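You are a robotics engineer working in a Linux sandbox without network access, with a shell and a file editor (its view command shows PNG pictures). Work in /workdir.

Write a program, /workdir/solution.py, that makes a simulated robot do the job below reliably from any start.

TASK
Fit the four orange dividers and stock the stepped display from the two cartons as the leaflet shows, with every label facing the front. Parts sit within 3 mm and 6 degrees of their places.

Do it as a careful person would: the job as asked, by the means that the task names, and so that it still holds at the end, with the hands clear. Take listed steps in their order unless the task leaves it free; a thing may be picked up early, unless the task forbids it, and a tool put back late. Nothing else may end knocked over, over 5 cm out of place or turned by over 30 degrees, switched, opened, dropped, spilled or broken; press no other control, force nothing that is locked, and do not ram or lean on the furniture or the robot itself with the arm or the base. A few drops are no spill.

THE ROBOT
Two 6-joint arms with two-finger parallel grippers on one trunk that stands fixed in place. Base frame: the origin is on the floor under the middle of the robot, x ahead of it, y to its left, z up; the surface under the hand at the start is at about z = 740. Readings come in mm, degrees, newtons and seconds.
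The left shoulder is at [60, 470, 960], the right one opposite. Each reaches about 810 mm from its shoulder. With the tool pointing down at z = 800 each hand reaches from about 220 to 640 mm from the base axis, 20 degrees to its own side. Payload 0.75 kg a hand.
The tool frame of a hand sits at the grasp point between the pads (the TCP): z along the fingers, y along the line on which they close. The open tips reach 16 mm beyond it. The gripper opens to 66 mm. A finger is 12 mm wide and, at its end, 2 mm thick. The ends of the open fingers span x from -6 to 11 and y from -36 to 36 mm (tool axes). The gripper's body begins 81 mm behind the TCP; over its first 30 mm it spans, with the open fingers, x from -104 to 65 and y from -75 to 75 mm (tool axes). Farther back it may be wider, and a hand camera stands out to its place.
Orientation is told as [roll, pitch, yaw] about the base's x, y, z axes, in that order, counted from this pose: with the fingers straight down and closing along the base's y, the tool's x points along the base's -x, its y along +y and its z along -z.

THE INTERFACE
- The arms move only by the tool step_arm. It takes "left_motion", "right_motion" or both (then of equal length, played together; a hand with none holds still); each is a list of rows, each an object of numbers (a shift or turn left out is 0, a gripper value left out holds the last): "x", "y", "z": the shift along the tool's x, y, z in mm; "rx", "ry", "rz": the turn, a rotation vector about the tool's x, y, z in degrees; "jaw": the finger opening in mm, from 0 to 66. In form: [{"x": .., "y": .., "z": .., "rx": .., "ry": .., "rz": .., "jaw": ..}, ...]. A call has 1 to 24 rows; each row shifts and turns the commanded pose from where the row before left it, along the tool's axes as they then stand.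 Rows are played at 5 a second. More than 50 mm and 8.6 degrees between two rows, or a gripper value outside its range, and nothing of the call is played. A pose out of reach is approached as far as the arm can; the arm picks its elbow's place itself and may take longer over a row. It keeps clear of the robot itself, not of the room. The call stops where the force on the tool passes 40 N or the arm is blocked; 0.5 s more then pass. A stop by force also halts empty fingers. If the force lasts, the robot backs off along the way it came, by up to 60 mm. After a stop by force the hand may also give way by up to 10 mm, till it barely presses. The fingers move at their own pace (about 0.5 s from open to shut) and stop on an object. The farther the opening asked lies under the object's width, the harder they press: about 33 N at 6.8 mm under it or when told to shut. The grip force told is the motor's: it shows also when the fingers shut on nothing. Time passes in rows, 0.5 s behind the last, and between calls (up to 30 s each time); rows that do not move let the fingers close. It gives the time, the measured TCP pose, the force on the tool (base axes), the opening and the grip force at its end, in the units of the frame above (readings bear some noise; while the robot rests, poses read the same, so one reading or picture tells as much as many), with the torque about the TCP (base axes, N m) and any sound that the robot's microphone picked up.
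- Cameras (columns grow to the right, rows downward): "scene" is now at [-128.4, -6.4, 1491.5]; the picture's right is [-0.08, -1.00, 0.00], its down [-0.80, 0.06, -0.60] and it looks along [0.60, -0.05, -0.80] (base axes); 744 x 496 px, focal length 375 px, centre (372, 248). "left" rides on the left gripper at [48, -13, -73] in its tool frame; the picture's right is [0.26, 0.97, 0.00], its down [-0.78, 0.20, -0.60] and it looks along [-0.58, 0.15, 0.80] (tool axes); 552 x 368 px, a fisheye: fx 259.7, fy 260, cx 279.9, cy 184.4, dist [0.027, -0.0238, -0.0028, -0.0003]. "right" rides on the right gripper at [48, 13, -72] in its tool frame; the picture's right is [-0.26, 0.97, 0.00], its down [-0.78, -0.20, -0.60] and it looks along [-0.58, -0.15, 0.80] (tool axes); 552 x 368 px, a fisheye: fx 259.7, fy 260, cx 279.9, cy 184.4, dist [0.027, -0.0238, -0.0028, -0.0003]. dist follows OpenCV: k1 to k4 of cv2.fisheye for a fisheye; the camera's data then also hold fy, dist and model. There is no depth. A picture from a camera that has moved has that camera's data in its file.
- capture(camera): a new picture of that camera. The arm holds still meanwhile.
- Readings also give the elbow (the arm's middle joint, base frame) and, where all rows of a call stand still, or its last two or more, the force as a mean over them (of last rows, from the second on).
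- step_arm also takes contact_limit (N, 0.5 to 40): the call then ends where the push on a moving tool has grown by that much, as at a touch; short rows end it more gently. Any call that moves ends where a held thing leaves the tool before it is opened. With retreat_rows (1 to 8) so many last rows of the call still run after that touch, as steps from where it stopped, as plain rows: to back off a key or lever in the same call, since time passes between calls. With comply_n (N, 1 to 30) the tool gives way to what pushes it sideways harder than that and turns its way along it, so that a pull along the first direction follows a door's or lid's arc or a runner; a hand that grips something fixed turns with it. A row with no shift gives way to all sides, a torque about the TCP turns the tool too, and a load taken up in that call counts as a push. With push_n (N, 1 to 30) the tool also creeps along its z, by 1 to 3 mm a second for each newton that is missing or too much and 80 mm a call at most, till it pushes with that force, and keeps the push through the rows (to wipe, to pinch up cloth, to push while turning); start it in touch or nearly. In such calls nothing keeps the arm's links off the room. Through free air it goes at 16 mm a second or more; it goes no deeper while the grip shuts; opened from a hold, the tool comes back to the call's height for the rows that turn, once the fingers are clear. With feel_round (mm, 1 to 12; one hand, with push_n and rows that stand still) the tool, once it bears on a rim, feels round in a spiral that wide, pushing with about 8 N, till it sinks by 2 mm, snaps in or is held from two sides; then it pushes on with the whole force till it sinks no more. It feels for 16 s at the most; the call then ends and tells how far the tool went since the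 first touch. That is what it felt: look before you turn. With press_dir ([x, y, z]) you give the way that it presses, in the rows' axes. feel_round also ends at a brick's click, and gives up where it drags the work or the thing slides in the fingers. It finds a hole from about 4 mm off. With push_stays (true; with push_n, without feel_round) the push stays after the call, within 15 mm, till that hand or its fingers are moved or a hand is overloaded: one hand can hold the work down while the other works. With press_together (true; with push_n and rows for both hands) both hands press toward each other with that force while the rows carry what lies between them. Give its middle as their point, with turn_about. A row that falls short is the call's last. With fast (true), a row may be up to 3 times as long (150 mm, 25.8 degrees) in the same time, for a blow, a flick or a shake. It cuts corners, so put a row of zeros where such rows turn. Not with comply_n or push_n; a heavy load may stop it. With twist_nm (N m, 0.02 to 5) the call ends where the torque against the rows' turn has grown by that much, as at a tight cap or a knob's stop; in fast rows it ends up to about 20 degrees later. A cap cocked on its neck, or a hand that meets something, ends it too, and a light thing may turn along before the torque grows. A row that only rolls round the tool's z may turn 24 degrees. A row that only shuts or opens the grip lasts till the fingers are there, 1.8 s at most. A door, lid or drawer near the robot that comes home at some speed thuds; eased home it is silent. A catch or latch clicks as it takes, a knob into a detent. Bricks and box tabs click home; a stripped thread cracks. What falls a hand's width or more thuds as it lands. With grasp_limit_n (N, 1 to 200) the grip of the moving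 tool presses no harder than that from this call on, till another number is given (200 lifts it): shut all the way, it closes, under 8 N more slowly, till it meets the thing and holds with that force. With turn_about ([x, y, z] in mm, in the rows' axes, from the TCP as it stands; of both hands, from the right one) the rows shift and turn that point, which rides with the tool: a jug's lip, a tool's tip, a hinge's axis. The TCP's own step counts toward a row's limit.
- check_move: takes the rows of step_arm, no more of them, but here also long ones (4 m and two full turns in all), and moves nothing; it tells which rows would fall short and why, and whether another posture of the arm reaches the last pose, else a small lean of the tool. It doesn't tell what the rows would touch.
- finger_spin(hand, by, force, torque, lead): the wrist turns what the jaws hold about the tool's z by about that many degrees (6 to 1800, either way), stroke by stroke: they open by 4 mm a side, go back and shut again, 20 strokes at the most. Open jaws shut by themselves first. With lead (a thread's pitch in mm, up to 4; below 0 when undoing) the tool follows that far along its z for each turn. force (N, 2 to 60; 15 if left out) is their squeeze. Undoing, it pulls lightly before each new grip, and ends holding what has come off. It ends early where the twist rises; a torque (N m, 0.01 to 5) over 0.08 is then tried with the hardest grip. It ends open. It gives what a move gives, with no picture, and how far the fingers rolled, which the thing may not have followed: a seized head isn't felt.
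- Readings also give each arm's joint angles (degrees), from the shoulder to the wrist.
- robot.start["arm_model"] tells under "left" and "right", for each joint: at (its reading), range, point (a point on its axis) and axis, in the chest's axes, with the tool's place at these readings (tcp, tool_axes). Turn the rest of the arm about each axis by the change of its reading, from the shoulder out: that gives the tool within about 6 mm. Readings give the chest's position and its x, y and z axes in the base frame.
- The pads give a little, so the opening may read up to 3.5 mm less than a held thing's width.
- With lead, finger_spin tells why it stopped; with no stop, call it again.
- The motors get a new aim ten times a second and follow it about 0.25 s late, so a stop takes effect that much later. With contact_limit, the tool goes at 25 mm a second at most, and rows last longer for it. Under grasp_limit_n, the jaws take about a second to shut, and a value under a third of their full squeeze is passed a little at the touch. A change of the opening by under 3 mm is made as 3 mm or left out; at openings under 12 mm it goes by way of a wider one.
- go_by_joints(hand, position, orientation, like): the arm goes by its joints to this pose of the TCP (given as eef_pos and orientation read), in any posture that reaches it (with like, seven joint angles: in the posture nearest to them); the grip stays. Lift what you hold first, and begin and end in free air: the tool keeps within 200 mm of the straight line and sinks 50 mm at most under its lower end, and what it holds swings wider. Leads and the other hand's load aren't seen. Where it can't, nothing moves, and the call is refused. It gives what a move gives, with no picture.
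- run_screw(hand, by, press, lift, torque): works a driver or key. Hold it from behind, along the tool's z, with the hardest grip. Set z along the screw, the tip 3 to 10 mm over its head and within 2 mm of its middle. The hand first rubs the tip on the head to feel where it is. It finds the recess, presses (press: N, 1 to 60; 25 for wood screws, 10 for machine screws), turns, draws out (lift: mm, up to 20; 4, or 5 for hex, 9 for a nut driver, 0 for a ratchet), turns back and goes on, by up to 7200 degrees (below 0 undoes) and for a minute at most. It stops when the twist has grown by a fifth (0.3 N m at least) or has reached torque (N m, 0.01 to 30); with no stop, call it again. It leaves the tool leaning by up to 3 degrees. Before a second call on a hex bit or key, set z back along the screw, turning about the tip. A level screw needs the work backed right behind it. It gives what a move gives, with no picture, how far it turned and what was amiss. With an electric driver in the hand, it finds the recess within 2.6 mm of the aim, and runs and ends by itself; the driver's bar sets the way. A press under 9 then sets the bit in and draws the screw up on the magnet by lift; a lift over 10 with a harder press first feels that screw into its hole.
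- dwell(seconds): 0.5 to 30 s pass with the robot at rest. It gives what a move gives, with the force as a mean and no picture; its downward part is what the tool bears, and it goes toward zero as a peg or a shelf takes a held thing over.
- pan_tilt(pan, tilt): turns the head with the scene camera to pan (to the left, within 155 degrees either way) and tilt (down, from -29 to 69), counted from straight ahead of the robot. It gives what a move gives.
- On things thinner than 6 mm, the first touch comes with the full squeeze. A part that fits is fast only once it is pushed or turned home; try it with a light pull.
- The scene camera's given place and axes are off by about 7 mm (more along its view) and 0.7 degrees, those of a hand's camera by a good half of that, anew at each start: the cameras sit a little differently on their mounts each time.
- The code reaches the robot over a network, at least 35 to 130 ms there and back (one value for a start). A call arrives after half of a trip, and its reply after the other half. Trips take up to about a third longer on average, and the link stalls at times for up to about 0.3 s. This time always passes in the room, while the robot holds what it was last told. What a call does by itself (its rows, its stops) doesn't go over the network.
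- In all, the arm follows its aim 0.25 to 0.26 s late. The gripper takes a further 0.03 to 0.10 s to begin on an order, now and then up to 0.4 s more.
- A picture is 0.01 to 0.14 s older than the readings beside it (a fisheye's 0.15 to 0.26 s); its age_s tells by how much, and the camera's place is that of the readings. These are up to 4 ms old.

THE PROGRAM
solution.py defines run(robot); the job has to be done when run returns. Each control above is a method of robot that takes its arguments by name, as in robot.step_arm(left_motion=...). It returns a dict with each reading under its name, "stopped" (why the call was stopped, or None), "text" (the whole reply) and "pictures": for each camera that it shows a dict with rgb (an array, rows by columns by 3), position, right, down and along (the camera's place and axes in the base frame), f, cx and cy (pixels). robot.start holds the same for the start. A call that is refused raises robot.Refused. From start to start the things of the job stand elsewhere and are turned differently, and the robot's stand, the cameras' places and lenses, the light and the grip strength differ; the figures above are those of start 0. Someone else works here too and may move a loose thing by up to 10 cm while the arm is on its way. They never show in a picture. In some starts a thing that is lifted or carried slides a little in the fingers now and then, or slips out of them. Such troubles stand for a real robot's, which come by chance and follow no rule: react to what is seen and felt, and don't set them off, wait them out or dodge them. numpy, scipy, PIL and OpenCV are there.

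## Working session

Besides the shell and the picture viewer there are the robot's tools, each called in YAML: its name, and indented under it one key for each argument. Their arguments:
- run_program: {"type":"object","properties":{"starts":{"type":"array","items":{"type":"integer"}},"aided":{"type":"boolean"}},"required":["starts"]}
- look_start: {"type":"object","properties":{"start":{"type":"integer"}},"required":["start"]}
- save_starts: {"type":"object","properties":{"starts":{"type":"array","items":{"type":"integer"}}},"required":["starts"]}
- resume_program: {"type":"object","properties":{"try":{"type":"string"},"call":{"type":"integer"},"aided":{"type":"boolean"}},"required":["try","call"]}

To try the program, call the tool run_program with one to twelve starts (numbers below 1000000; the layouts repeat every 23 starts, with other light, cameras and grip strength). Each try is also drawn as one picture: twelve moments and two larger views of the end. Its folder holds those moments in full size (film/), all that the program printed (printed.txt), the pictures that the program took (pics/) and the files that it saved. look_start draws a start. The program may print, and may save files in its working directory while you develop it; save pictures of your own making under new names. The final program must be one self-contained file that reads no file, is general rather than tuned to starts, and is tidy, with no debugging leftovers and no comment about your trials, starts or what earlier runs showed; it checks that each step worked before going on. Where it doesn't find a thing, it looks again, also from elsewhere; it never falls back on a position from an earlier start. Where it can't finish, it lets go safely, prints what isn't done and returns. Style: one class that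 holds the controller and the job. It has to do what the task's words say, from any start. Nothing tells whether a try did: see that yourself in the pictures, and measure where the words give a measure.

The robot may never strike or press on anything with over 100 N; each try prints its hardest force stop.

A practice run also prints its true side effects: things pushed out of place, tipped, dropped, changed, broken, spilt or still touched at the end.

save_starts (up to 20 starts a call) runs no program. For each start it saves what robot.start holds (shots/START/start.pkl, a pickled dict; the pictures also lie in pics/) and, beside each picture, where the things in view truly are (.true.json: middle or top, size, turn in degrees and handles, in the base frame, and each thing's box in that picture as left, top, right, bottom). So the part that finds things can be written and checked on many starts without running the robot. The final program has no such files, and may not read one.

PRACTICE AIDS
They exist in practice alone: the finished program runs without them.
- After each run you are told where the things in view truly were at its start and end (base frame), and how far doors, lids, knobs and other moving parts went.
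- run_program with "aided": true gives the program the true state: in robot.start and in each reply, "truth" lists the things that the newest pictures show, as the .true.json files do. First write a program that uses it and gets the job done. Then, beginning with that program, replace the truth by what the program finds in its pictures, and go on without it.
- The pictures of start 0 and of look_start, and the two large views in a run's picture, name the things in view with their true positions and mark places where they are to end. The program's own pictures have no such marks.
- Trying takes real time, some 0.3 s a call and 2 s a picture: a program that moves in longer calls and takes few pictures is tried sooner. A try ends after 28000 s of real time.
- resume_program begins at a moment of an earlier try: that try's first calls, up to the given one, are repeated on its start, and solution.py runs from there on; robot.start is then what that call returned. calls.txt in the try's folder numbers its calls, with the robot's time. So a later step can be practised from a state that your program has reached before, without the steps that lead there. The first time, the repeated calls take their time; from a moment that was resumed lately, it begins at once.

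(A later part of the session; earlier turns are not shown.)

```bash
cd /workdir/w; cat p4_survey.py p5_arm.py p6_plan.py
```

```text
# ------------------------------------------------------------------ finding things by their colours

# For each colour the logs of red over green, blue over green and green, less the table's; then their spreads.
TINTS = {WOOD: (0, 0, 0, 0.03, 0.04, 0.16), CARD: (0.07, -0.07, -0.45, 0.04, 0.05, 0.2),
         PALE: (-0.12, 0.18, 0.2, 0.04, 0.05, 0.22), WHITE: (-0.12, 0.18, 0.15, 0.04, 0.05, 0.3),
         BLACK: (-0.09, 0.2, -1.35, 0.1, 0.16, 0.3), SAGE: (-0.25, -0.08, 0, 0.04, 0.05, 0.2),
         BLUE: (-0.52, 0.4, -0.05, 0.15, 0.07, 0.3), MINT: (-0.15, -0.02, 0.1, 0.04, 0.06, 0.3),
         ORANGE: (0.6, -0.27, -0.7, 0.12, 0.12, 0.3), PLUM: (-0.05, 0.15, -0.5, 0.1, 0.15, 0.4)}


def patches(form, count=1200):
    """Points spread evenly over a shape's surface, each with its normal (as long as its area) and its tint."""
    hulls = [ConvexHull(corners) for corners, _ in form.parts]
    triangles = np.vstack([hull.points[hull.simplices] for hull in hulls])
    normals = np.vstack([hull.equations[:, :3] for hull in hulls])
    tints = np.repeat([list(TINTS).index(colour) for _, colour in form.parts], [hull.nsimplex for hull in hulls])
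    sides = triangles[:, 1:] - triangles[:, :1]
    areas = np.cumsum(norm(np.cross(sides[:, 0], sides[:, 1])) / 2)
    draws = np.arange(count)[:, None] * [0.8191725, 0.6710436, 0.5497005] % 1
    face = np.searchsorted(areas, draws[:, 0] * areas[-1])
    shares = np.where(draws[:, 1:].sum(1, keepdims=True) > 1, 1 - draws[:, 1:], draws[:, 1:])
    points = triangles[face, 0] + np.einsum('ns,nsk->nk', shares, sides[face])
    bare = gaps(points + normals[face] / 2, [Record(shape=form, pose=pose())]) > 0
    return Record(points=points[bare], normals=normals[face[bare]] * areas[-1] / count, tints=tints[face[bare]])


class Canvas:
    """A view, and how well the things put into it so far explain each of its pixels."""

    def __init__(self, view, scenery):
        self.view, self.eye = view, view.pose[:3, 3]
        self.rays = rays_of(view, spread(*map(np.arange, view.free.shape))[:, ::-1])
        depth, _, _, colour = cast(self.eye, self.rays, scenery + view.blockers)
        red, green, blue = np.log(cv2.GaussianBlur(view.image, (0, 0), 0.6) + 10).reshape(-1, 3).T
        looks, on_table = np.c_[red - green, blue - green, green], (colour == WOOD).all(1)
        looks -= np.median(looks[on_table & (view.free.ravel() > 0)], 0)
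        self.agreement = np.array([1 / (1 + (norm((looks - tint[:3]) / tint[3:]) ** 2 / 6) ** 2) for tint in TINTS.values()])
        self.ground = np.where(view.free.ravel(), depth, 0), self.explained(colour, np.arange(len(depth)))
        self.layers = {}
        self.paint()

    def explained(self, colours, pixels):
        out = np.full(len(pixels), 0.8)
        for colour, agreement in zip(TINTS, self.agreement):
            alike = (colours == colour).all(1)
            out[alike] = agreement[pixels[alike]]
        return out

    def paint(self):
        self.depth, self.current = (layer.copy() for layer in self.ground)
        for pixels, depth, explained in self.layers.values():
            front = depth < self.depth[pixels]
            self.depth[pixels[front]], self.current[pixels[front]] = depth[front], explained[front]

    def add(self, thing):
        middle = carry(thing.pose, thing.shape.middle) - self.eye
        pixels = np.flatnonzero(self.rays @ middle > np.sqrt(max(middle @ middle - thing.shape.radius ** 2, 0)))
        depth, _, _, colour = cast(self.eye, self.rays[pixels], [thing])
        self.layers[thing] = pixels, depth, self.explained(colour, pixels)
        self.paint()

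    def remove(self, thing):
        if self.layers.pop(thing, None):
            self.paint()

    def gains(self, surface, options, count):
        """By how many square millimetres a thing at each of the poses would explain the picture better."""
        points, normals, tints = surface.points[:count], surface.normals[:count], surface.tints[:count]
        eyes = np.einsum('mi,mij->mj', self.eye - options[:, :3, 3], options[:, :3, :3])
        distance = norm(eyes[:, None] - points)
        areas = np.maximum(eyes @ normals.T - (points * normals).sum(1), 0) / distance
        pixels = project(self.view, points @ options[:, :3, :3].transpose(0, 2, 1) + options[:, None, :3, 3])
        height, width = self.view.free.shape
        index = np.clip(pixels.round().astype(int), 0, (width - 1, height - 1)) @ (1, width)
        gain = (self.agreement[tints, index] - self.current[index]) * (distance < self.depth[index] + 3)
        return (gain * areas).sum(1) * len(surface.points) / len(points)


def stood(form, places, floors):
    """Poses of a thing that stands at each x, y and heading on what is there; a divider stands in a slot."""
    sky = np.array([500, 0, 1e5])
    rays = unit(np.c_[places[:, :2], np.full(len(places), TABLE)] - sky)
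    heights = np.maximum(sky[2] + rays[:, 2] * cast(sky, rays, [] if form in (CARTON, REST) else floors)[0], TABLE)
    out = np.tile(np.eye(4), (len(places), 1, 1))
    out[:, :3, :3] = Rotation.from_rotvec(places[:, 2:] * Z, degrees=True).as_matrix()
    out[:, :3, 3] = np.c_[places[:, :2], np.maximum(heights - SLOT_DEPTH, TABLE + 8) if form is DIVIDER else heights]
    return out


def best_stand(canvases, form, scenery, near=None):
    """The thing that explains the pictures best by its colours and its edges, anywhere on the table or near a pose."""
    surface, round_one, pitch = patches(form), form in (CAN, GEL, TUB), max(6, form.radius / 10)
    floors = [other for other in scenery if other.shape in (DISPLAY, CARTON) or getattr(other, 'home', False)]

    def gains(options):
        return sum(canvas.gains(surface, options, 900000 // len(options)) for canvas in canvases)

    if near is None:
        places = spread(np.arange(230, 860, pitch), floors[0].pose[1, 3] + np.arange(-660, 660, pitch), [0])
        places = places[np.argsort(-gains(stood(form, places, floors)))[:300]]
        places = (places[:, None] + spread([0], [0], [0] if round_one else range(-90, 90, 15))).reshape(-1, 3)
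        starts = places[peaks(gains(stood(form, places, floors)), places * [1, 1, pitch / 12], 3 * pitch, 5)]
    else:
        starts = [(*near[:2, 3], heading(near) + turn) for turn in (range(0, 180, 45) if form in (TALC, GLUE) else [0])]
    trials = []
    for place in starts:
        for step in (8, 5, 3, 1.5):
            places = place + step * spread((0, -1, 1), (0, -1, 1), [0] if round_one else (0, -1, 1))
            place = places[gains(stood(form, places, floors)).argmax()]
        start = stood(form, place[None], floors)[0]
        trial = Record(shape=form, pose=start, guess=start, firm=firmness(3, 3, 0.01, 0.01, 0.01, 0.01 if round_one else 5))
        fit([steady(canvas.view) for canvas in canvases], [trial], [trial], scenery, (3, 2), labels=False)
        trial.gain, trial.known, trial.home = gains(trial.pose[None])[0], False, False
        trials.append(trial)
    return max(trials, key=lambda trial: trial.gain * (0.5 + trial.match * form.shaded))


def find_things(views, forms, scenery):
    """One thing for each of the forms: sought twice in the first view, then fitted to all of them.

    A thing that explains little is sought anew in all the views.
    """
    canvases, found = [Canvas(view, scenery) for view in views], [None] * len(forms)
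    for used, anywhere in ((canvases[:1], True), (canvases[:1], True), (canvases, False)):
        for index, form in enumerate(forms):
            old, found[index] = found[index], None
            others = scenery + [*filter(None, found)]
            for canvas in canvases:
                canvas.remove(old)
            found[index] = best_stand(used, form, others, None if anywhere else old.pose)
            if len(used) > 1 and found[index].gain < 0.06 * form.radius ** 2 * len(used):
                found[index] = best_stand(used, form, others)
            for canvas in canvases:
                canvas.add(found[index])
    return found


# ------------------------------------------------------------------ the arms

SIDES = {'left': 1, 'right': -1}
LINKS = ((0, 0, 0), (0, 0, 0), (60, 0, 300), (0, 0, 200), (0, 0, 100), (0, 0, 70), (0, 0, 129.8))
AXES = np.array([Z, Y, Y, Z, Y, Z, Z])
UPPER_ARM, FOREARM, HAND = np.hypot(60, 300), 300.0, 199.8
CRANK = np.degrees(np.arctan2(60, 300))
# Weight (N) and its centre for the link behind each joint.
WEIGHTS = np.array([0, 9.8, 7.4, 0, 1.2, 5.9])
CENTRES = np.array([(0, 0, 0, 1), (20, 0, 200, 1), (0, 0, 130, 1), (0, 0, 0, 1), (0, 0, 50, 1), (-15, 0, 30, 1)])
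COMMAND_RANGE = ((-170, -90, 14, -170, 7, -172), (170, 69.9, 160, 170, 124, 172))


def shoulder(hand):
    return np.array([60.0, 470 * SIDES[hand], 960])


def chain(hand, joints):
    """The frames behind the six joints, and last that of the tool."""
    frames = [pose(shoulder(hand))]
    for link, axis, angle in zip(LINKS, AXES, [*joints, 0]):
        frames.append(frames[-1] @ pose(link, axis * angle))
    return np.array(frames[1:])


def loads(frames, carried=0.0):
    """The torque (N m) that the weight of the arm and of what it carries puts on each joint."""
    centres = np.einsum('jab,jb->ja', frames[:6, :3], CENTRES)
    levers = (np.triu(WEIGHTS * np.ones((6, 1)))[..., None] * (centres - frames[:6, None, :3, 3])).sum(1)
    levers += carried * (frames[6, :3, 3] - frames[:6, :3, 3])
    axes = np.einsum('jab,jb->ja', frames[:6, :3, :3], AXES[:6])
    return (levers[:, 0] * axes[:, 1] - levers[:, 1] * axes[:, 0]) / 1000


def wrist_of(tool):
    return tool[..., :3, 3] - HAND * tool[..., :3, 2]


def joints_for(hand, tool):
    """Joint angles for one tool pose or many; the arm is straight where it can't reach."""
    x, y, z = np.moveaxis(wrist_of(tool) - shoulder(hand), -1, 0)
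    waist = np.arctan2(y, x)
    elbow = np.arccos(np.clip((x * x + y * y + z * z - UPPER_ARM ** 2 - FOREARM ** 2) / (2 * UPPER_ARM * FOREARM), -1, 1))
    upper = np.arctan2(np.hypot(x, y), z) - np.arctan2(FOREARM * np.sin(elbow), UPPER_ARM + FOREARM * np.cos(elbow))
    out = np.stack([np.cos(waist), np.sin(waist), 0 * waist], -1)
    along = out * np.sin(upper + elbow)[..., None] + Z * np.cos(upper + elbow)[..., None]
    across = np.cross(Z, out)
    m = np.stack([np.cross(across, along), across, along], -2) @ tool[..., :3, :3]
    angles = [waist, upper, elbow, np.arctan2(m[..., 1, 2], m[..., 0, 2]),
              np.arccos(np.clip(m[..., 2, 2], -1, 1)), np.arctan2(m[..., 2, 1], -m[..., 2, 0])]
    return np.degrees(np.stack(angles, -1)) + [0, -CRANK, CRANK, 0, 0, 0]


def tool_pose(place, azimuth, pitch, roll=0.0):
    """Fingers down, leant forward by pitch and sideways by roll, then turned to the azimuth."""
    return pose(place, Z * azimuth) @ pose(turn=X * roll) @ pose(turn=Y * (180 - pitch))


def pulled_in(hand, tool):
    """The tool pose moved level toward the shoulder as far as the arm's reach asks."""
    arm = wrist_of(tool) - shoulder(hand)
    room = np.sqrt(max(590 ** 2 - arm[2] ** 2, 1)) - max(0, -0.2 * arm[2])
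    return shifted(tool, -unit(arm * [1, 1, 0]) * max(0, norm(arm[:2]) - room))


def strain(joints):
    """A cost that grows toward the joints' limits, the straight elbow and the straight wrist."""
    room = np.minimum(joints - [-120, -50, 21, -135, 13, -160], [120, 69.3, 150, 135, 120, 160] - joints)
    return np.where(room.min(-1) > 0, np.exp(-np.abs(room) / [5, 4, 8, 25, 10, 15]).sum(-1), np.inf)


# The joints stick: at rest each lies within a band about its aim, set off and widened by its load.
def sag(torques):
    return np.array([0, -0.8, 1.5, 0, -0.2, 0]) + torques * [0, 0.18, -0.52, 0.6, 1.0, 0]


def drag(torques):
    return np.array([0.13, 0.2, 0.1, 0.25, 0.15, 0.25]) + np.abs(torques) * [0, 0.095, 0.13, 0.3, 0.4, 0]


def skin(xs, ys, zs, spacing=13):
    """Points on the faces of a block."""
    points = block(*(np.linspace(low, high, int((high - low) / spacing) + 2) for low, high in (xs, ys, zs)))
    return points[(np.isin(points[:, 0], xs)) | np.isin(points[:, 1], ys) | np.isin(points[:, 2], zs)]


HAND_SKIN = np.vstack([skin((-20, 23), (-75, 75), (-103, -80), 10), skin((23, 65), (-24, 24), (-92, -68), 10),
                       skin((-104, -30), (-25, 25), (-138, -100)), skin((-38, 38), (-38, 38), (-220, -103), 20)])
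ARM_SKIN = skin((-35, 35), (-35, 35), (60, 300), 35)
FINGER_SKIN = FINGERS[1].edge[::3]


def arm_points(frames, jaw):
    finger = FINGER_SKIN + Y * jaw / 2
    return np.vstack([carry(frames[-1], np.vstack([finger, finger * [1, -1, 1], HAND_SKIN])), carry(frames[2], ARM_SKIN)])


def cheapest_way(costs):
    """The nodes from the first to the second along the cheapest edges; None if there is no way."""
    total, before = dijkstra(np.where(np.isfinite(costs), costs, 0), indices=0, return_predecessors=True)
    way = [1]
    while np.isfinite(total[1]) and way[-1]:
        way.append(before[way[-1]])
    return way[::-1] if np.isfinite(total[1]) else None


# ------------------------------------------------------------------ how things are held and where they go

OPEN, LIFT, STAND_OFF = 66, 42, 50
PITCHES = (0, 12, 24, 35, 45, 53, 60, 66, 72)


def grasps_at(spot, width, cost=0.0, azimuths=range(-180, 180, 10), pitches=PITCHES, roll=0, slope=90, short=0):
    """Poses of the tool in a thing's frame, aimed at the spot and short of it by so much.

    The hand comes along its fingers, or at the slope if that is steeper.
    """
    return [Record(tool=tool_pose(spot, azimuth, pitch, roll) @ pose(-short * Z), spot=np.array(spot, float), width=width,
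                   cost=cost + abs(pitch - 25) / 50, away=pose(turn=Y * max(pitch - slope, 0))[:3, :3] @ -Z)
            for azimuth in azimuths for pitch in pitches]


def backed(tool, grasp, distance=STAND_OFF):
    return tool @ pose(grasp.away * distance)


def kind(form, name, weight, squeeze, grasps, period=360):
    form.name, form.weight, form.squeeze, form.grasps, form.period = name, weight, squeeze, grasps, period
    form.tools = np.array([[grasp.tool, backed(grasp.tool, grasp), shifted(grasp.tool, Z * LIFT / 2)] for grasp in grasps])


kind(TALC, 'talc', 1.5, 20, grasps_at((0, 0, 157), 44, short=6))
kind(CAN, 'can', 1.2, 18, grasps_at((0, 0, 116), 49, 0.1) + grasps_at((0, 0, 88), 49, -0.1, pitches=PITCHES[3:]))
kind(GEL, 'gel', 1.5, 18, grasps_at((0, 0, 128), 30, 0.2, short=6) + grasps_at((0, 0, 78), 52, 0, pitches=PITCHES[3:]))
kind(TUB, 'tub', 0.6, 12, grasps_at((0, 0, 79), 51, short=7))
kind(GLUE, 'glue', 0.8, 15, grasps_at((0, 0, 86), 19, short=11))
kind(BOX, 'toothpaste', 1.0, 10, [grasp for side in (1, -1) for grasp in (
    grasps_at((0, 0, 28), 40, 0.0, (90 * side,), PITCHES[:4])
    + grasps_at((-4.4, 0, 36), 42, 0.3, (90 * side,), (0, 12, 24), -14 * side))])
kind(DIVIDER, 'divider', 0.15, 30, [grasp for x, cost, pitches in ((0, 0, PITCHES[:5]), (-18, 0.2, PITCHES[2:]), (-30, 0.5, PITCHES[4:]))
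                                    for grasp in grasps_at((x, 0, 37), 4, cost, (0,), pitches, slope=30)], 180)

STOCK = [CARTON] * 2 + [TALC] * 2 + [GEL] + [CAN] * 2 + [BOX] * 2 + [TUB] * 2 + [GLUE, REST] + [DIVIDER] * 4
# The leaflet's steps in their order: what goes where, in the display's frame.
STEPS = (
    [(DIVIDER, BACK[0], y, BACK[1] + 1) for y in SLOTS],
    [(DIVIDER, FRONT[0], y, FRONT[1] + 1) for y in SLOTS],
    [(form, BACK[0], y, BACK[1]) for form, y in ((TALC, 167.4), (TALC, 79.2), (CAN, -9.8), (CAN, -84.5), (GEL, -170.6))],
    [(BOX, FRONT[0], 123.3, FRONT[1])],
    [(BOX, FRONT[0], 123.3, FRONT[1] + 34)],
    [(form, FRONT[0], y, FRONT[1]) for form, y in ((TUB, -9.8), (TUB, -84.5), (GLUE, -170.6))])
```

```bash
cd /workdir/w; cat p7_robot.py
```

```text
# ------------------------------------------------------------------ the robot and its job

# What is calibrated: the display's x, y, z and heading, and for each arm its joints' offsets,
# their give under load and the camera's seat on the hand.
OWN = {'left': slice(4, 19), 'right': slice(19, 34)}
ERROR_SPREAD = np.array([15, 15, 2, 1.5] + [1, 1, 1, 2.5, 2.5, 2.5, 0.1, 0.2, 0.4, 4, 4, 4, 0.4, 0.4, 0.4] * 2)
SIGHTING_NOISE = np.diag(np.square([0.25, 0.25, 0.25, 0.06, 0.06, 0.06]))
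# Views for the calibration: ahead of and beside the display's origin, height, azimuth inward, pitch.
CALIBRATION_VIEWS = ((-70, 130, 240, 10, 0), (-30, 40, 165, 0, 0), (20, 170, 180, 50, 0), (0, 0, 150, 40, 25),
                     (-70, 60, 125, -20, 15), (-50, 120, 120, 0, 40), (10, 50, 130, 70, 35), (-40, 20, 115, 0, 55))
# Views for the survey: x, y to the arm's side, height, azimuth outward, pitch.
SURVEY_VIEWS = ((350, 170, 1010, -35, -8), (460, 270, 1010, 40, 0), (520, 480, 1010, -40, 0))


class Trouble(Exception):
    """A step did not work out."""


class Stocker:
    def __init__(self, robot):
        self.robot = robot
        self.arms = {hand: Record(bias=np.zeros(6), doubt=1, way=np.zeros(6), held=None, parked=False, lost=False)
                     for hand in SIDES}
        self.errors, self.sightings = np.zeros(len(ERROR_SPREAD)), []
        self.display = Record(shape=DISPLAY, pose=pose((520, 0, TABLE)))
        self.display_guess = self.display.pose
        self.things, self.places = [], []
        self.note(robot.start)
        for hand, arm in self.arms.items():
            arm.aim = arm.read
            arm.mount = inverse(arm.read) @ make_view(robot.start['pictures'][hand]).pose

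    # -------------------------------------------------------------- where the hands truly are

    def note(self, reply):
        for hand, arm in self.arms.items():
            turn = Rotation.from_euler('xyz', reply[hand + '_orientation'], degrees=True).as_matrix()
            arm.read = pose(reply[hand + '_eef_pos'], turn * [-1, 1, -1])
            arm.jaw, arm.reply = reply[hand + '_grip_width'], {key: reply[hand + key] for key in ('_eef_pos', '_orientation', '_joint angles')}

    def slack(self, hand, torques, errors):
        """True joint angles less the read ones."""
        own = errors[OWN[hand]]
        return own[:6] + torques * [0, own[6], own[7], own[8], own[8], 0]

    def tool(self, hand, read=None, errors=None):
        joints = joints_for(hand, self.arms[hand].read if read is None else read)
        torques = loads(chain(hand, joints))
        return chain(hand, joints + self.slack(hand, torques, self.errors if errors is None else errors))[-1]

    def misfit(self, sighting, errors):
        """How far a camera was seen to be from where the calibration puts it."""
        mount = nudged(self.arms[sighting.hand].mount, errors[OWN[sighting.hand]][9:])
        if sighting.read is None:
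            return difference(mount, sighting.camera)
        display = nudged(self.display_guess, np.r_[errors[:3], 0, 0, errors[3]])
        return difference(self.tool(sighting.hand, sighting.read, errors) @ mount, display @ sighting.camera)

    def learn(self, hand, read, camera, evidence):
        """Adds a camera pose as seen against the display, or with no reading against the fingers."""
        sighting = Record(hand=hand, read=read, camera=camera,
                          weight=np.linalg.solve(np.eye(6) + evidence @ SIGHTING_NOISE, evidence))
        self.sightings.append(sighting)
        for each in self.sightings if len(self.sightings) % 8 == 0 else [sighting]:
            now = self.misfit(each, self.errors)
            each.rates = np.zeros((6, len(self.errors)))
            for k in np.r_[:4, OWN[each.hand]]:
                each.rates[:, k] = (now - self.misfit(each, self.errors + 0.01 * np.eye(len(self.errors))[k])) / 0.01
        for _ in range(2):
            matrix, vector = np.diag(1 / ERROR_SPREAD ** 2), -self.errors / ERROR_SPREAD ** 2
            for each in self.sightings:
                off = self.misfit(each, self.errors)
                trust = 1 / (1 + off @ each.weight @ off / 30) if hasattr(each, 'settled') else 1
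                matrix += trust * each.rates.T @ each.weight @ each.rates
                vector += trust * each.rates.T @ each.weight @ off
            self.errors = self.errors + np.linalg.solve(matrix, vector)
            sighting.settled = True
        self.display.pose = nudged(self.display_guess, np.r_[self.errors[:3], 0, 0, self.errors[3]])

    # -------------------------------------------------------------- pictures

    def fingers(self, hand, tool):
        return [Record(shape=form, pose=tool @ pose(Y * side * self.arms[hand].jaw / 2)) for side, form in FINGERS.items()]

    def snap(self, hand):
        """A picture by the hand's camera, posed by the calibration."""
        view, arm = make_view(self.robot.capture(camera=hand)['pictures'][hand]), self.arms[hand]
        view.read, view.tool = arm.read, self.tool(hand)
        view.pose = view.guess = view.tool @ nudged(arm.mount, self.errors[OWN[hand]][9:])
        view.firm = firmness(0.8, 0.8, 0.8, 0.2, 0.2, 0.2)
        view.blockers = self.fingers(hand, view.tool)
        return view

    def sight_fingers(self, hand):
        view = self.snap(hand)
        view.pose = view.guess = inverse(view.tool) @ view.pose
        view.firm, view.blockers = firmness(5, 5, 5, 0.4, 0.4, 0.4), []
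        fingers = self.fingers(hand, np.eye(4))
        shifts = spread(*[np.arange(-12, 12.1, 1.5)] * 3)
        scores = sum(edge_scores(view, one, [other], np.array([shifted(one.pose, -shift) for shift in shifts]), 4)
                     for one, other in (fingers, fingers[::-1]))
        view.pose = shifted(view.pose, shifts[scores.argmax()])
        fit([view], fingers, [], fingers, (8, 8, 8, 5, 5, 5, 3, 3, 3, 2, 2))
        if min(finger.match for finger in fingers) > 0.3:
            self.learn(hand, None, view.pose, view.evidence / 2)
        return fingers

    def sight_display(self, hand):
        view = self.snap(hand)
        scenery, outcomes = self.obstacles(), []
        known = sum(s.hand == hand and s.read is not None for s in self.sightings)
        starts = [view.pose]
        if known < 3:
            eye, span = view.pose[:3, 3], np.linspace(-1, 1, 15) * (3 if known else 7)
            options = np.array([nudged(self.display.pose, np.r_[0, 0, 0, a, b, c], eye)
                                for a in span for b in span for c in span[::2]])
            starts += [self.display.pose @ inverse(option) @ view.pose for option in likely_displays(view, options)]
        for view.guess in starts:
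            view.pose, view.firm = view.guess, firmness(8, 8, 8, 2, 2, 2)
            fit([view], [self.display], [], scenery, (9, 9, 6, 6, 3, 3, 2, 2))
            outcomes.append((self.display.match, view.pose, view.evidence))
        match, camera, evidence = max(outcomes, key=lambda outcome: outcome[0])
        if match > 0.45:
            self.learn(hand, view.read, inverse(self.display.pose) @ camera, evidence)
        return match

    # -------------------------------------------------------------- moving

    def send(self, hand, aims, jaw=None, rest=0, **options):
        """Plays poses as the motors count them, then rests for some rows."""
        arm, rows = self.arms[hand], []
        for aim in aims:
            step = difference(arm.aim, aim)
            count = int(max(norm(step[:3]) / 49, norm(step[3:]) / 8.4)) + 1
            for _ in range(count):
                local = step.reshape(2, 3) @ arm.aim[:3, :3] / count
                rows.append(dict(zip(('x', 'y', 'z', 'rx', 'ry', 'rz'), local.ravel().tolist())))
                arm.aim = nudged(arm.aim, step / count)
        rows += [{'x': 0.0} for _ in range(rest if rows or rest else 1)]
        if jaw is not None:
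            rows[0]['jaw'] = float(np.clip(jaw, 0, OPEN))
        for first in range(0, len(rows), 24):
            reply = self.robot.step_arm(**{hand + '_motion': rows[first:first + 24]}, **options)
            self.note(reply)
            if reply['stopped'] or 'out of reach' in reply['text']:
                arm.aim, arm.lost = arm.read, True
                print(reply['text'][:400])  # DEV
                raise Trouble(f"the {hand} arm stopped: {reply['stopped'] or 'out of reach'}")

    def follow(self, hand, path, jaw=None, rest=2, free=True):
        """Takes the arm through true joint angles, leading each joint by what holds it back.

        What is left of the error after a move in free air goes into the lead of the next.
        """
        arm, aims, start = self.arms[hand], [], self.joints(hand)
        for before, joints in zip([start, *path], path):
            torques = loads(chain(hand, joints), arm.held.shape.weight if arm.held else 0)
            arm.way = np.clip(arm.way + (joints - before) / 0.25, -1, 1)
            lead = drag(torques) * arm.way - sag(torques) - self.slack(hand, torques, self.errors) + arm.bias
            aims.append(chain(hand, np.clip(joints + lead, *COMMAND_RANGE))[-1])
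        self.send(hand, aims, jaw, rest)
        arm.doubt = min(arm.doubt + 0.2 + np.abs(path[-1] - start).max() / 20, 2)
        if rest and free:
            gain = arm.doubt / (arm.doubt + 1)
            arm.bias = np.clip(arm.bias + gain * (path[-1] - self.joints(hand)), -2, 2)
            arm.doubt *= 1 - gain

    def glide(self, hand, *goals, stride=9, jaw=None, rest=2, free=True):
        """Takes the tool along straight lines."""
        poses = [self.tool(hand)]
        for goal in goals:
            start, step = poses[-1], difference(poses[-1], goal)
            count = int(max(norm(step[:3]), 3 * norm(step[3:])) / stride) + 1
            poses += [between(start, goal, share) for share in np.arange(1, count + 1) / count]
        self.follow(hand, joints_for(hand, np.array(poses[1:])), jaw, rest, free)

    def strain(self, hand, tools):
        return strain(joints_for(hand, tools) - self.errors[OWN[hand]][:6])

    def joints(self, hand):
        return joints_for(hand, self.tool(hand))

    def obstacles(self, *but):
        shelf = Record(shape=FURNITURE, pose=self.display.pose)
        return [shelf, self.display] + [thing for thing in self.things if not any(thing is other for other in but)]

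    def clearance(self, hand, joints, jaw, obstacles, load=None):
        """The least gap between the room and the arm with what it carries (points in the tool's frame)."""
        frames = chain(hand, joints)
        points = arm_points(frames, jaw)
        if load is not None:
            points = np.vstack([points, carry(frames[-1], load)])
        return gaps(points, obstacles + [BASE]).min()

    def swing(self, hand, start, goal, jaw, obstacles, load):
        """Joint angles from start to goal in steps that are the shorter the closer things are, and the risk."""
        shift = norm(chain(hand, goal)[-1][:3, 3] - chain(hand, start)[-1][:3, 3])
        length = max(shift, 4 * np.abs(goal - start).max(), 8 * np.abs(goal - start)[:2].max(), 1)
        path, share, risk = [], 0, 0
        while share < 1:
            gap = self.clearance(hand, start + share * (goal - start), jaw, obstacles, load)
            stride = min(np.clip(0.8 * gap, 7, 32), 12 + share * length, 5 + 0.5 * (1 - share) * length)
            risk += stride * (40 * np.exp(-gap / 6) if gap > 1 or not path else 1000)
            share = min(1, share + stride / length)
            path.append(start + share * (goal - start))
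        return path, length + risk

    def travel(self, hand, goal, jaw=None, rest=2):
        """Takes the tool, and what it holds, to a pose by the clearest way."""
        arm, here = self.arms[hand], self.tool(hand)
        obstacles, arm.parked = self.obstacles(arm.held), False
        load = None if arm.held is None else carry(arm.held.in_hand, arm.held.shape.edge[::4])
        width = arm.jaw if jaw is None else max(jaw, arm.jaw)
        nodes = [here, goal] + [pulled_in(hand, shifted(end, Z * rise - X * back)) for end in (here, goal)
                                for rise in (0, 45, 95, 150, 230) for back in (0, 90) if rise or back]
        joints = joints_for(hand, np.array(nodes))
        costs = 60 + norm(np.array(nodes)[:, None, :3, 3] - np.array(nodes)[:, :3, 3])
        costs[:, 2:][:, ~np.isfinite(self.strain(hand, np.array(nodes[2:])))] = np.inf
        paths = {}
        while (way := cheapest_way(costs)) and (fresh := [edge for edge in zip(way, way[1:]) if edge not in paths]):
            for a, b in fresh:
                paths[a, b], cost = self.swing(hand, joints[a], joints[b], width, obstacles, load)
                costs[a, b] = 60 + cost
        if not way or costs[way[:-1], way[1:]].sum() > 8000:
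            raise Trouble(f'the {hand} hand has no clear way')
        for edge in zip(way, way[1:]):
            self.follow(hand, paths[edge], jaw, rest if edge[1] == 1 else 0)

    def park(self, hand):
        """Takes the arm out of the way; there, after a stop, it is given a known aim again."""
        arm = self.arms[hand]
        if not arm.parked:
            self.travel(hand, tool_pose((320, 590 * SIDES[hand], 1050), 0, 0), rest=0)
            arm.parked = True
        if arm.lost:
            arm.aim, arm.lost, arm.bias = arm.read, False, np.zeros(6)
            self.note(self.robot.go_by_joints(hand=hand, position=list(arm.reply['_eef_pos']), orientation=list(arm.reply['_orientation']),
                                              like=list(arm.reply['_joint angles'])))

    def visit(self, hand, goal, jaw=None):
        """Travels with the other arm out of the way, and comes to rest for a picture."""
        self.park('left' if hand == 'right' else 'right')
        self.travel(hand, goal, jaw, rest=3)

    # -------------------------------------------------------------- getting to know the place

    def overview(self):
        """A picture by the head's camera with both arms out of its way."""
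        for hand in SIDES:
            self.park(hand)
        return make_view(self.robot.capture(camera='scene')['pictures']['scene'])

    def find_display(self):
        options = np.array([pose((x, y, TABLE), Z * turn) for x in range(420, 660, 3)
                            for y in range(-200, 201, 6) for turn in (-6, -3, 0, 3, 6)])
        for pan, tilt in ((0, 44), (0, 52), (12, 44), (-12, 44)):
            self.robot.pan_tilt(pan=pan, tilt=tilt)
            view = self.overview()
            for option in likely_displays(view, options):
                display = Record(shape=DISPLAY, pose=option, guess=option, firm=firmness(30, 30, 0.01, 0.01, 0.01, 4))
                fit([steady(view)], [display], [display], [display], (5, 5, 3, 3, 2, 2))
                if display.match > getattr(self.display, 'match', 0.35):
                    self.display, self.display_guess = display, display.pose
            if hasattr(self.display, 'match'):
                return
        raise Trouble('the display is not in sight')

    def survey(self, close=True):
        """Finds everything that is not yet in its place, by the head's camera and, if close, by those of the hands."""
        view = self.overview()
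        view.pose = view.guess = self.display.pose @ inverse(self.display_guess) @ view.pose
        view.firm, views = firmness(12, 12, 12, 1, 1, 1), [view]
        self.things, wanted = [thing for thing in self.things if thing.home], list(STOCK)
        fit(views, [self.display], [], self.obstacles(), (5, 5, 3, 3, 2, 2))
        for hand, side in SIDES.items() if close else ():
            for x, y, z, azimuth, pitch in SURVEY_VIEWS:
                self.visit(hand, pulled_in(hand, tool_pose((x, y * side, z), azimuth * side, pitch)), OPEN)
                views.append(self.snap(hand))
        for thing in self.things:
            wanted.remove(thing.shape)
        self.things += find_things(views, wanted, self.obstacles())
        for place in self.places:
            place.thing = place.thing if place.thing in self.things else None

    def calibrate(self, hand):
        side = SIDES[hand]
        self.travel(hand, tool_pose((340, 200 * side, 1020), -20 * side, -10))
        for jaw in (OPEN, 40, 14):
            self.send(hand, [], jaw, rest=2)
            self.sight_fingers(hand)
        for ahead, beside, height, azimuth, pitch in CALIBRATION_VIEWS:
            spot = self.display.pose @ tool_pose((ahead, beside * side, height), -azimuth * side, pitch)
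            self.travel(hand, pulled_in(hand, spot), jaw=OPEN, rest=3)
            self.sight_display(hand)
        self.park(hand)
```

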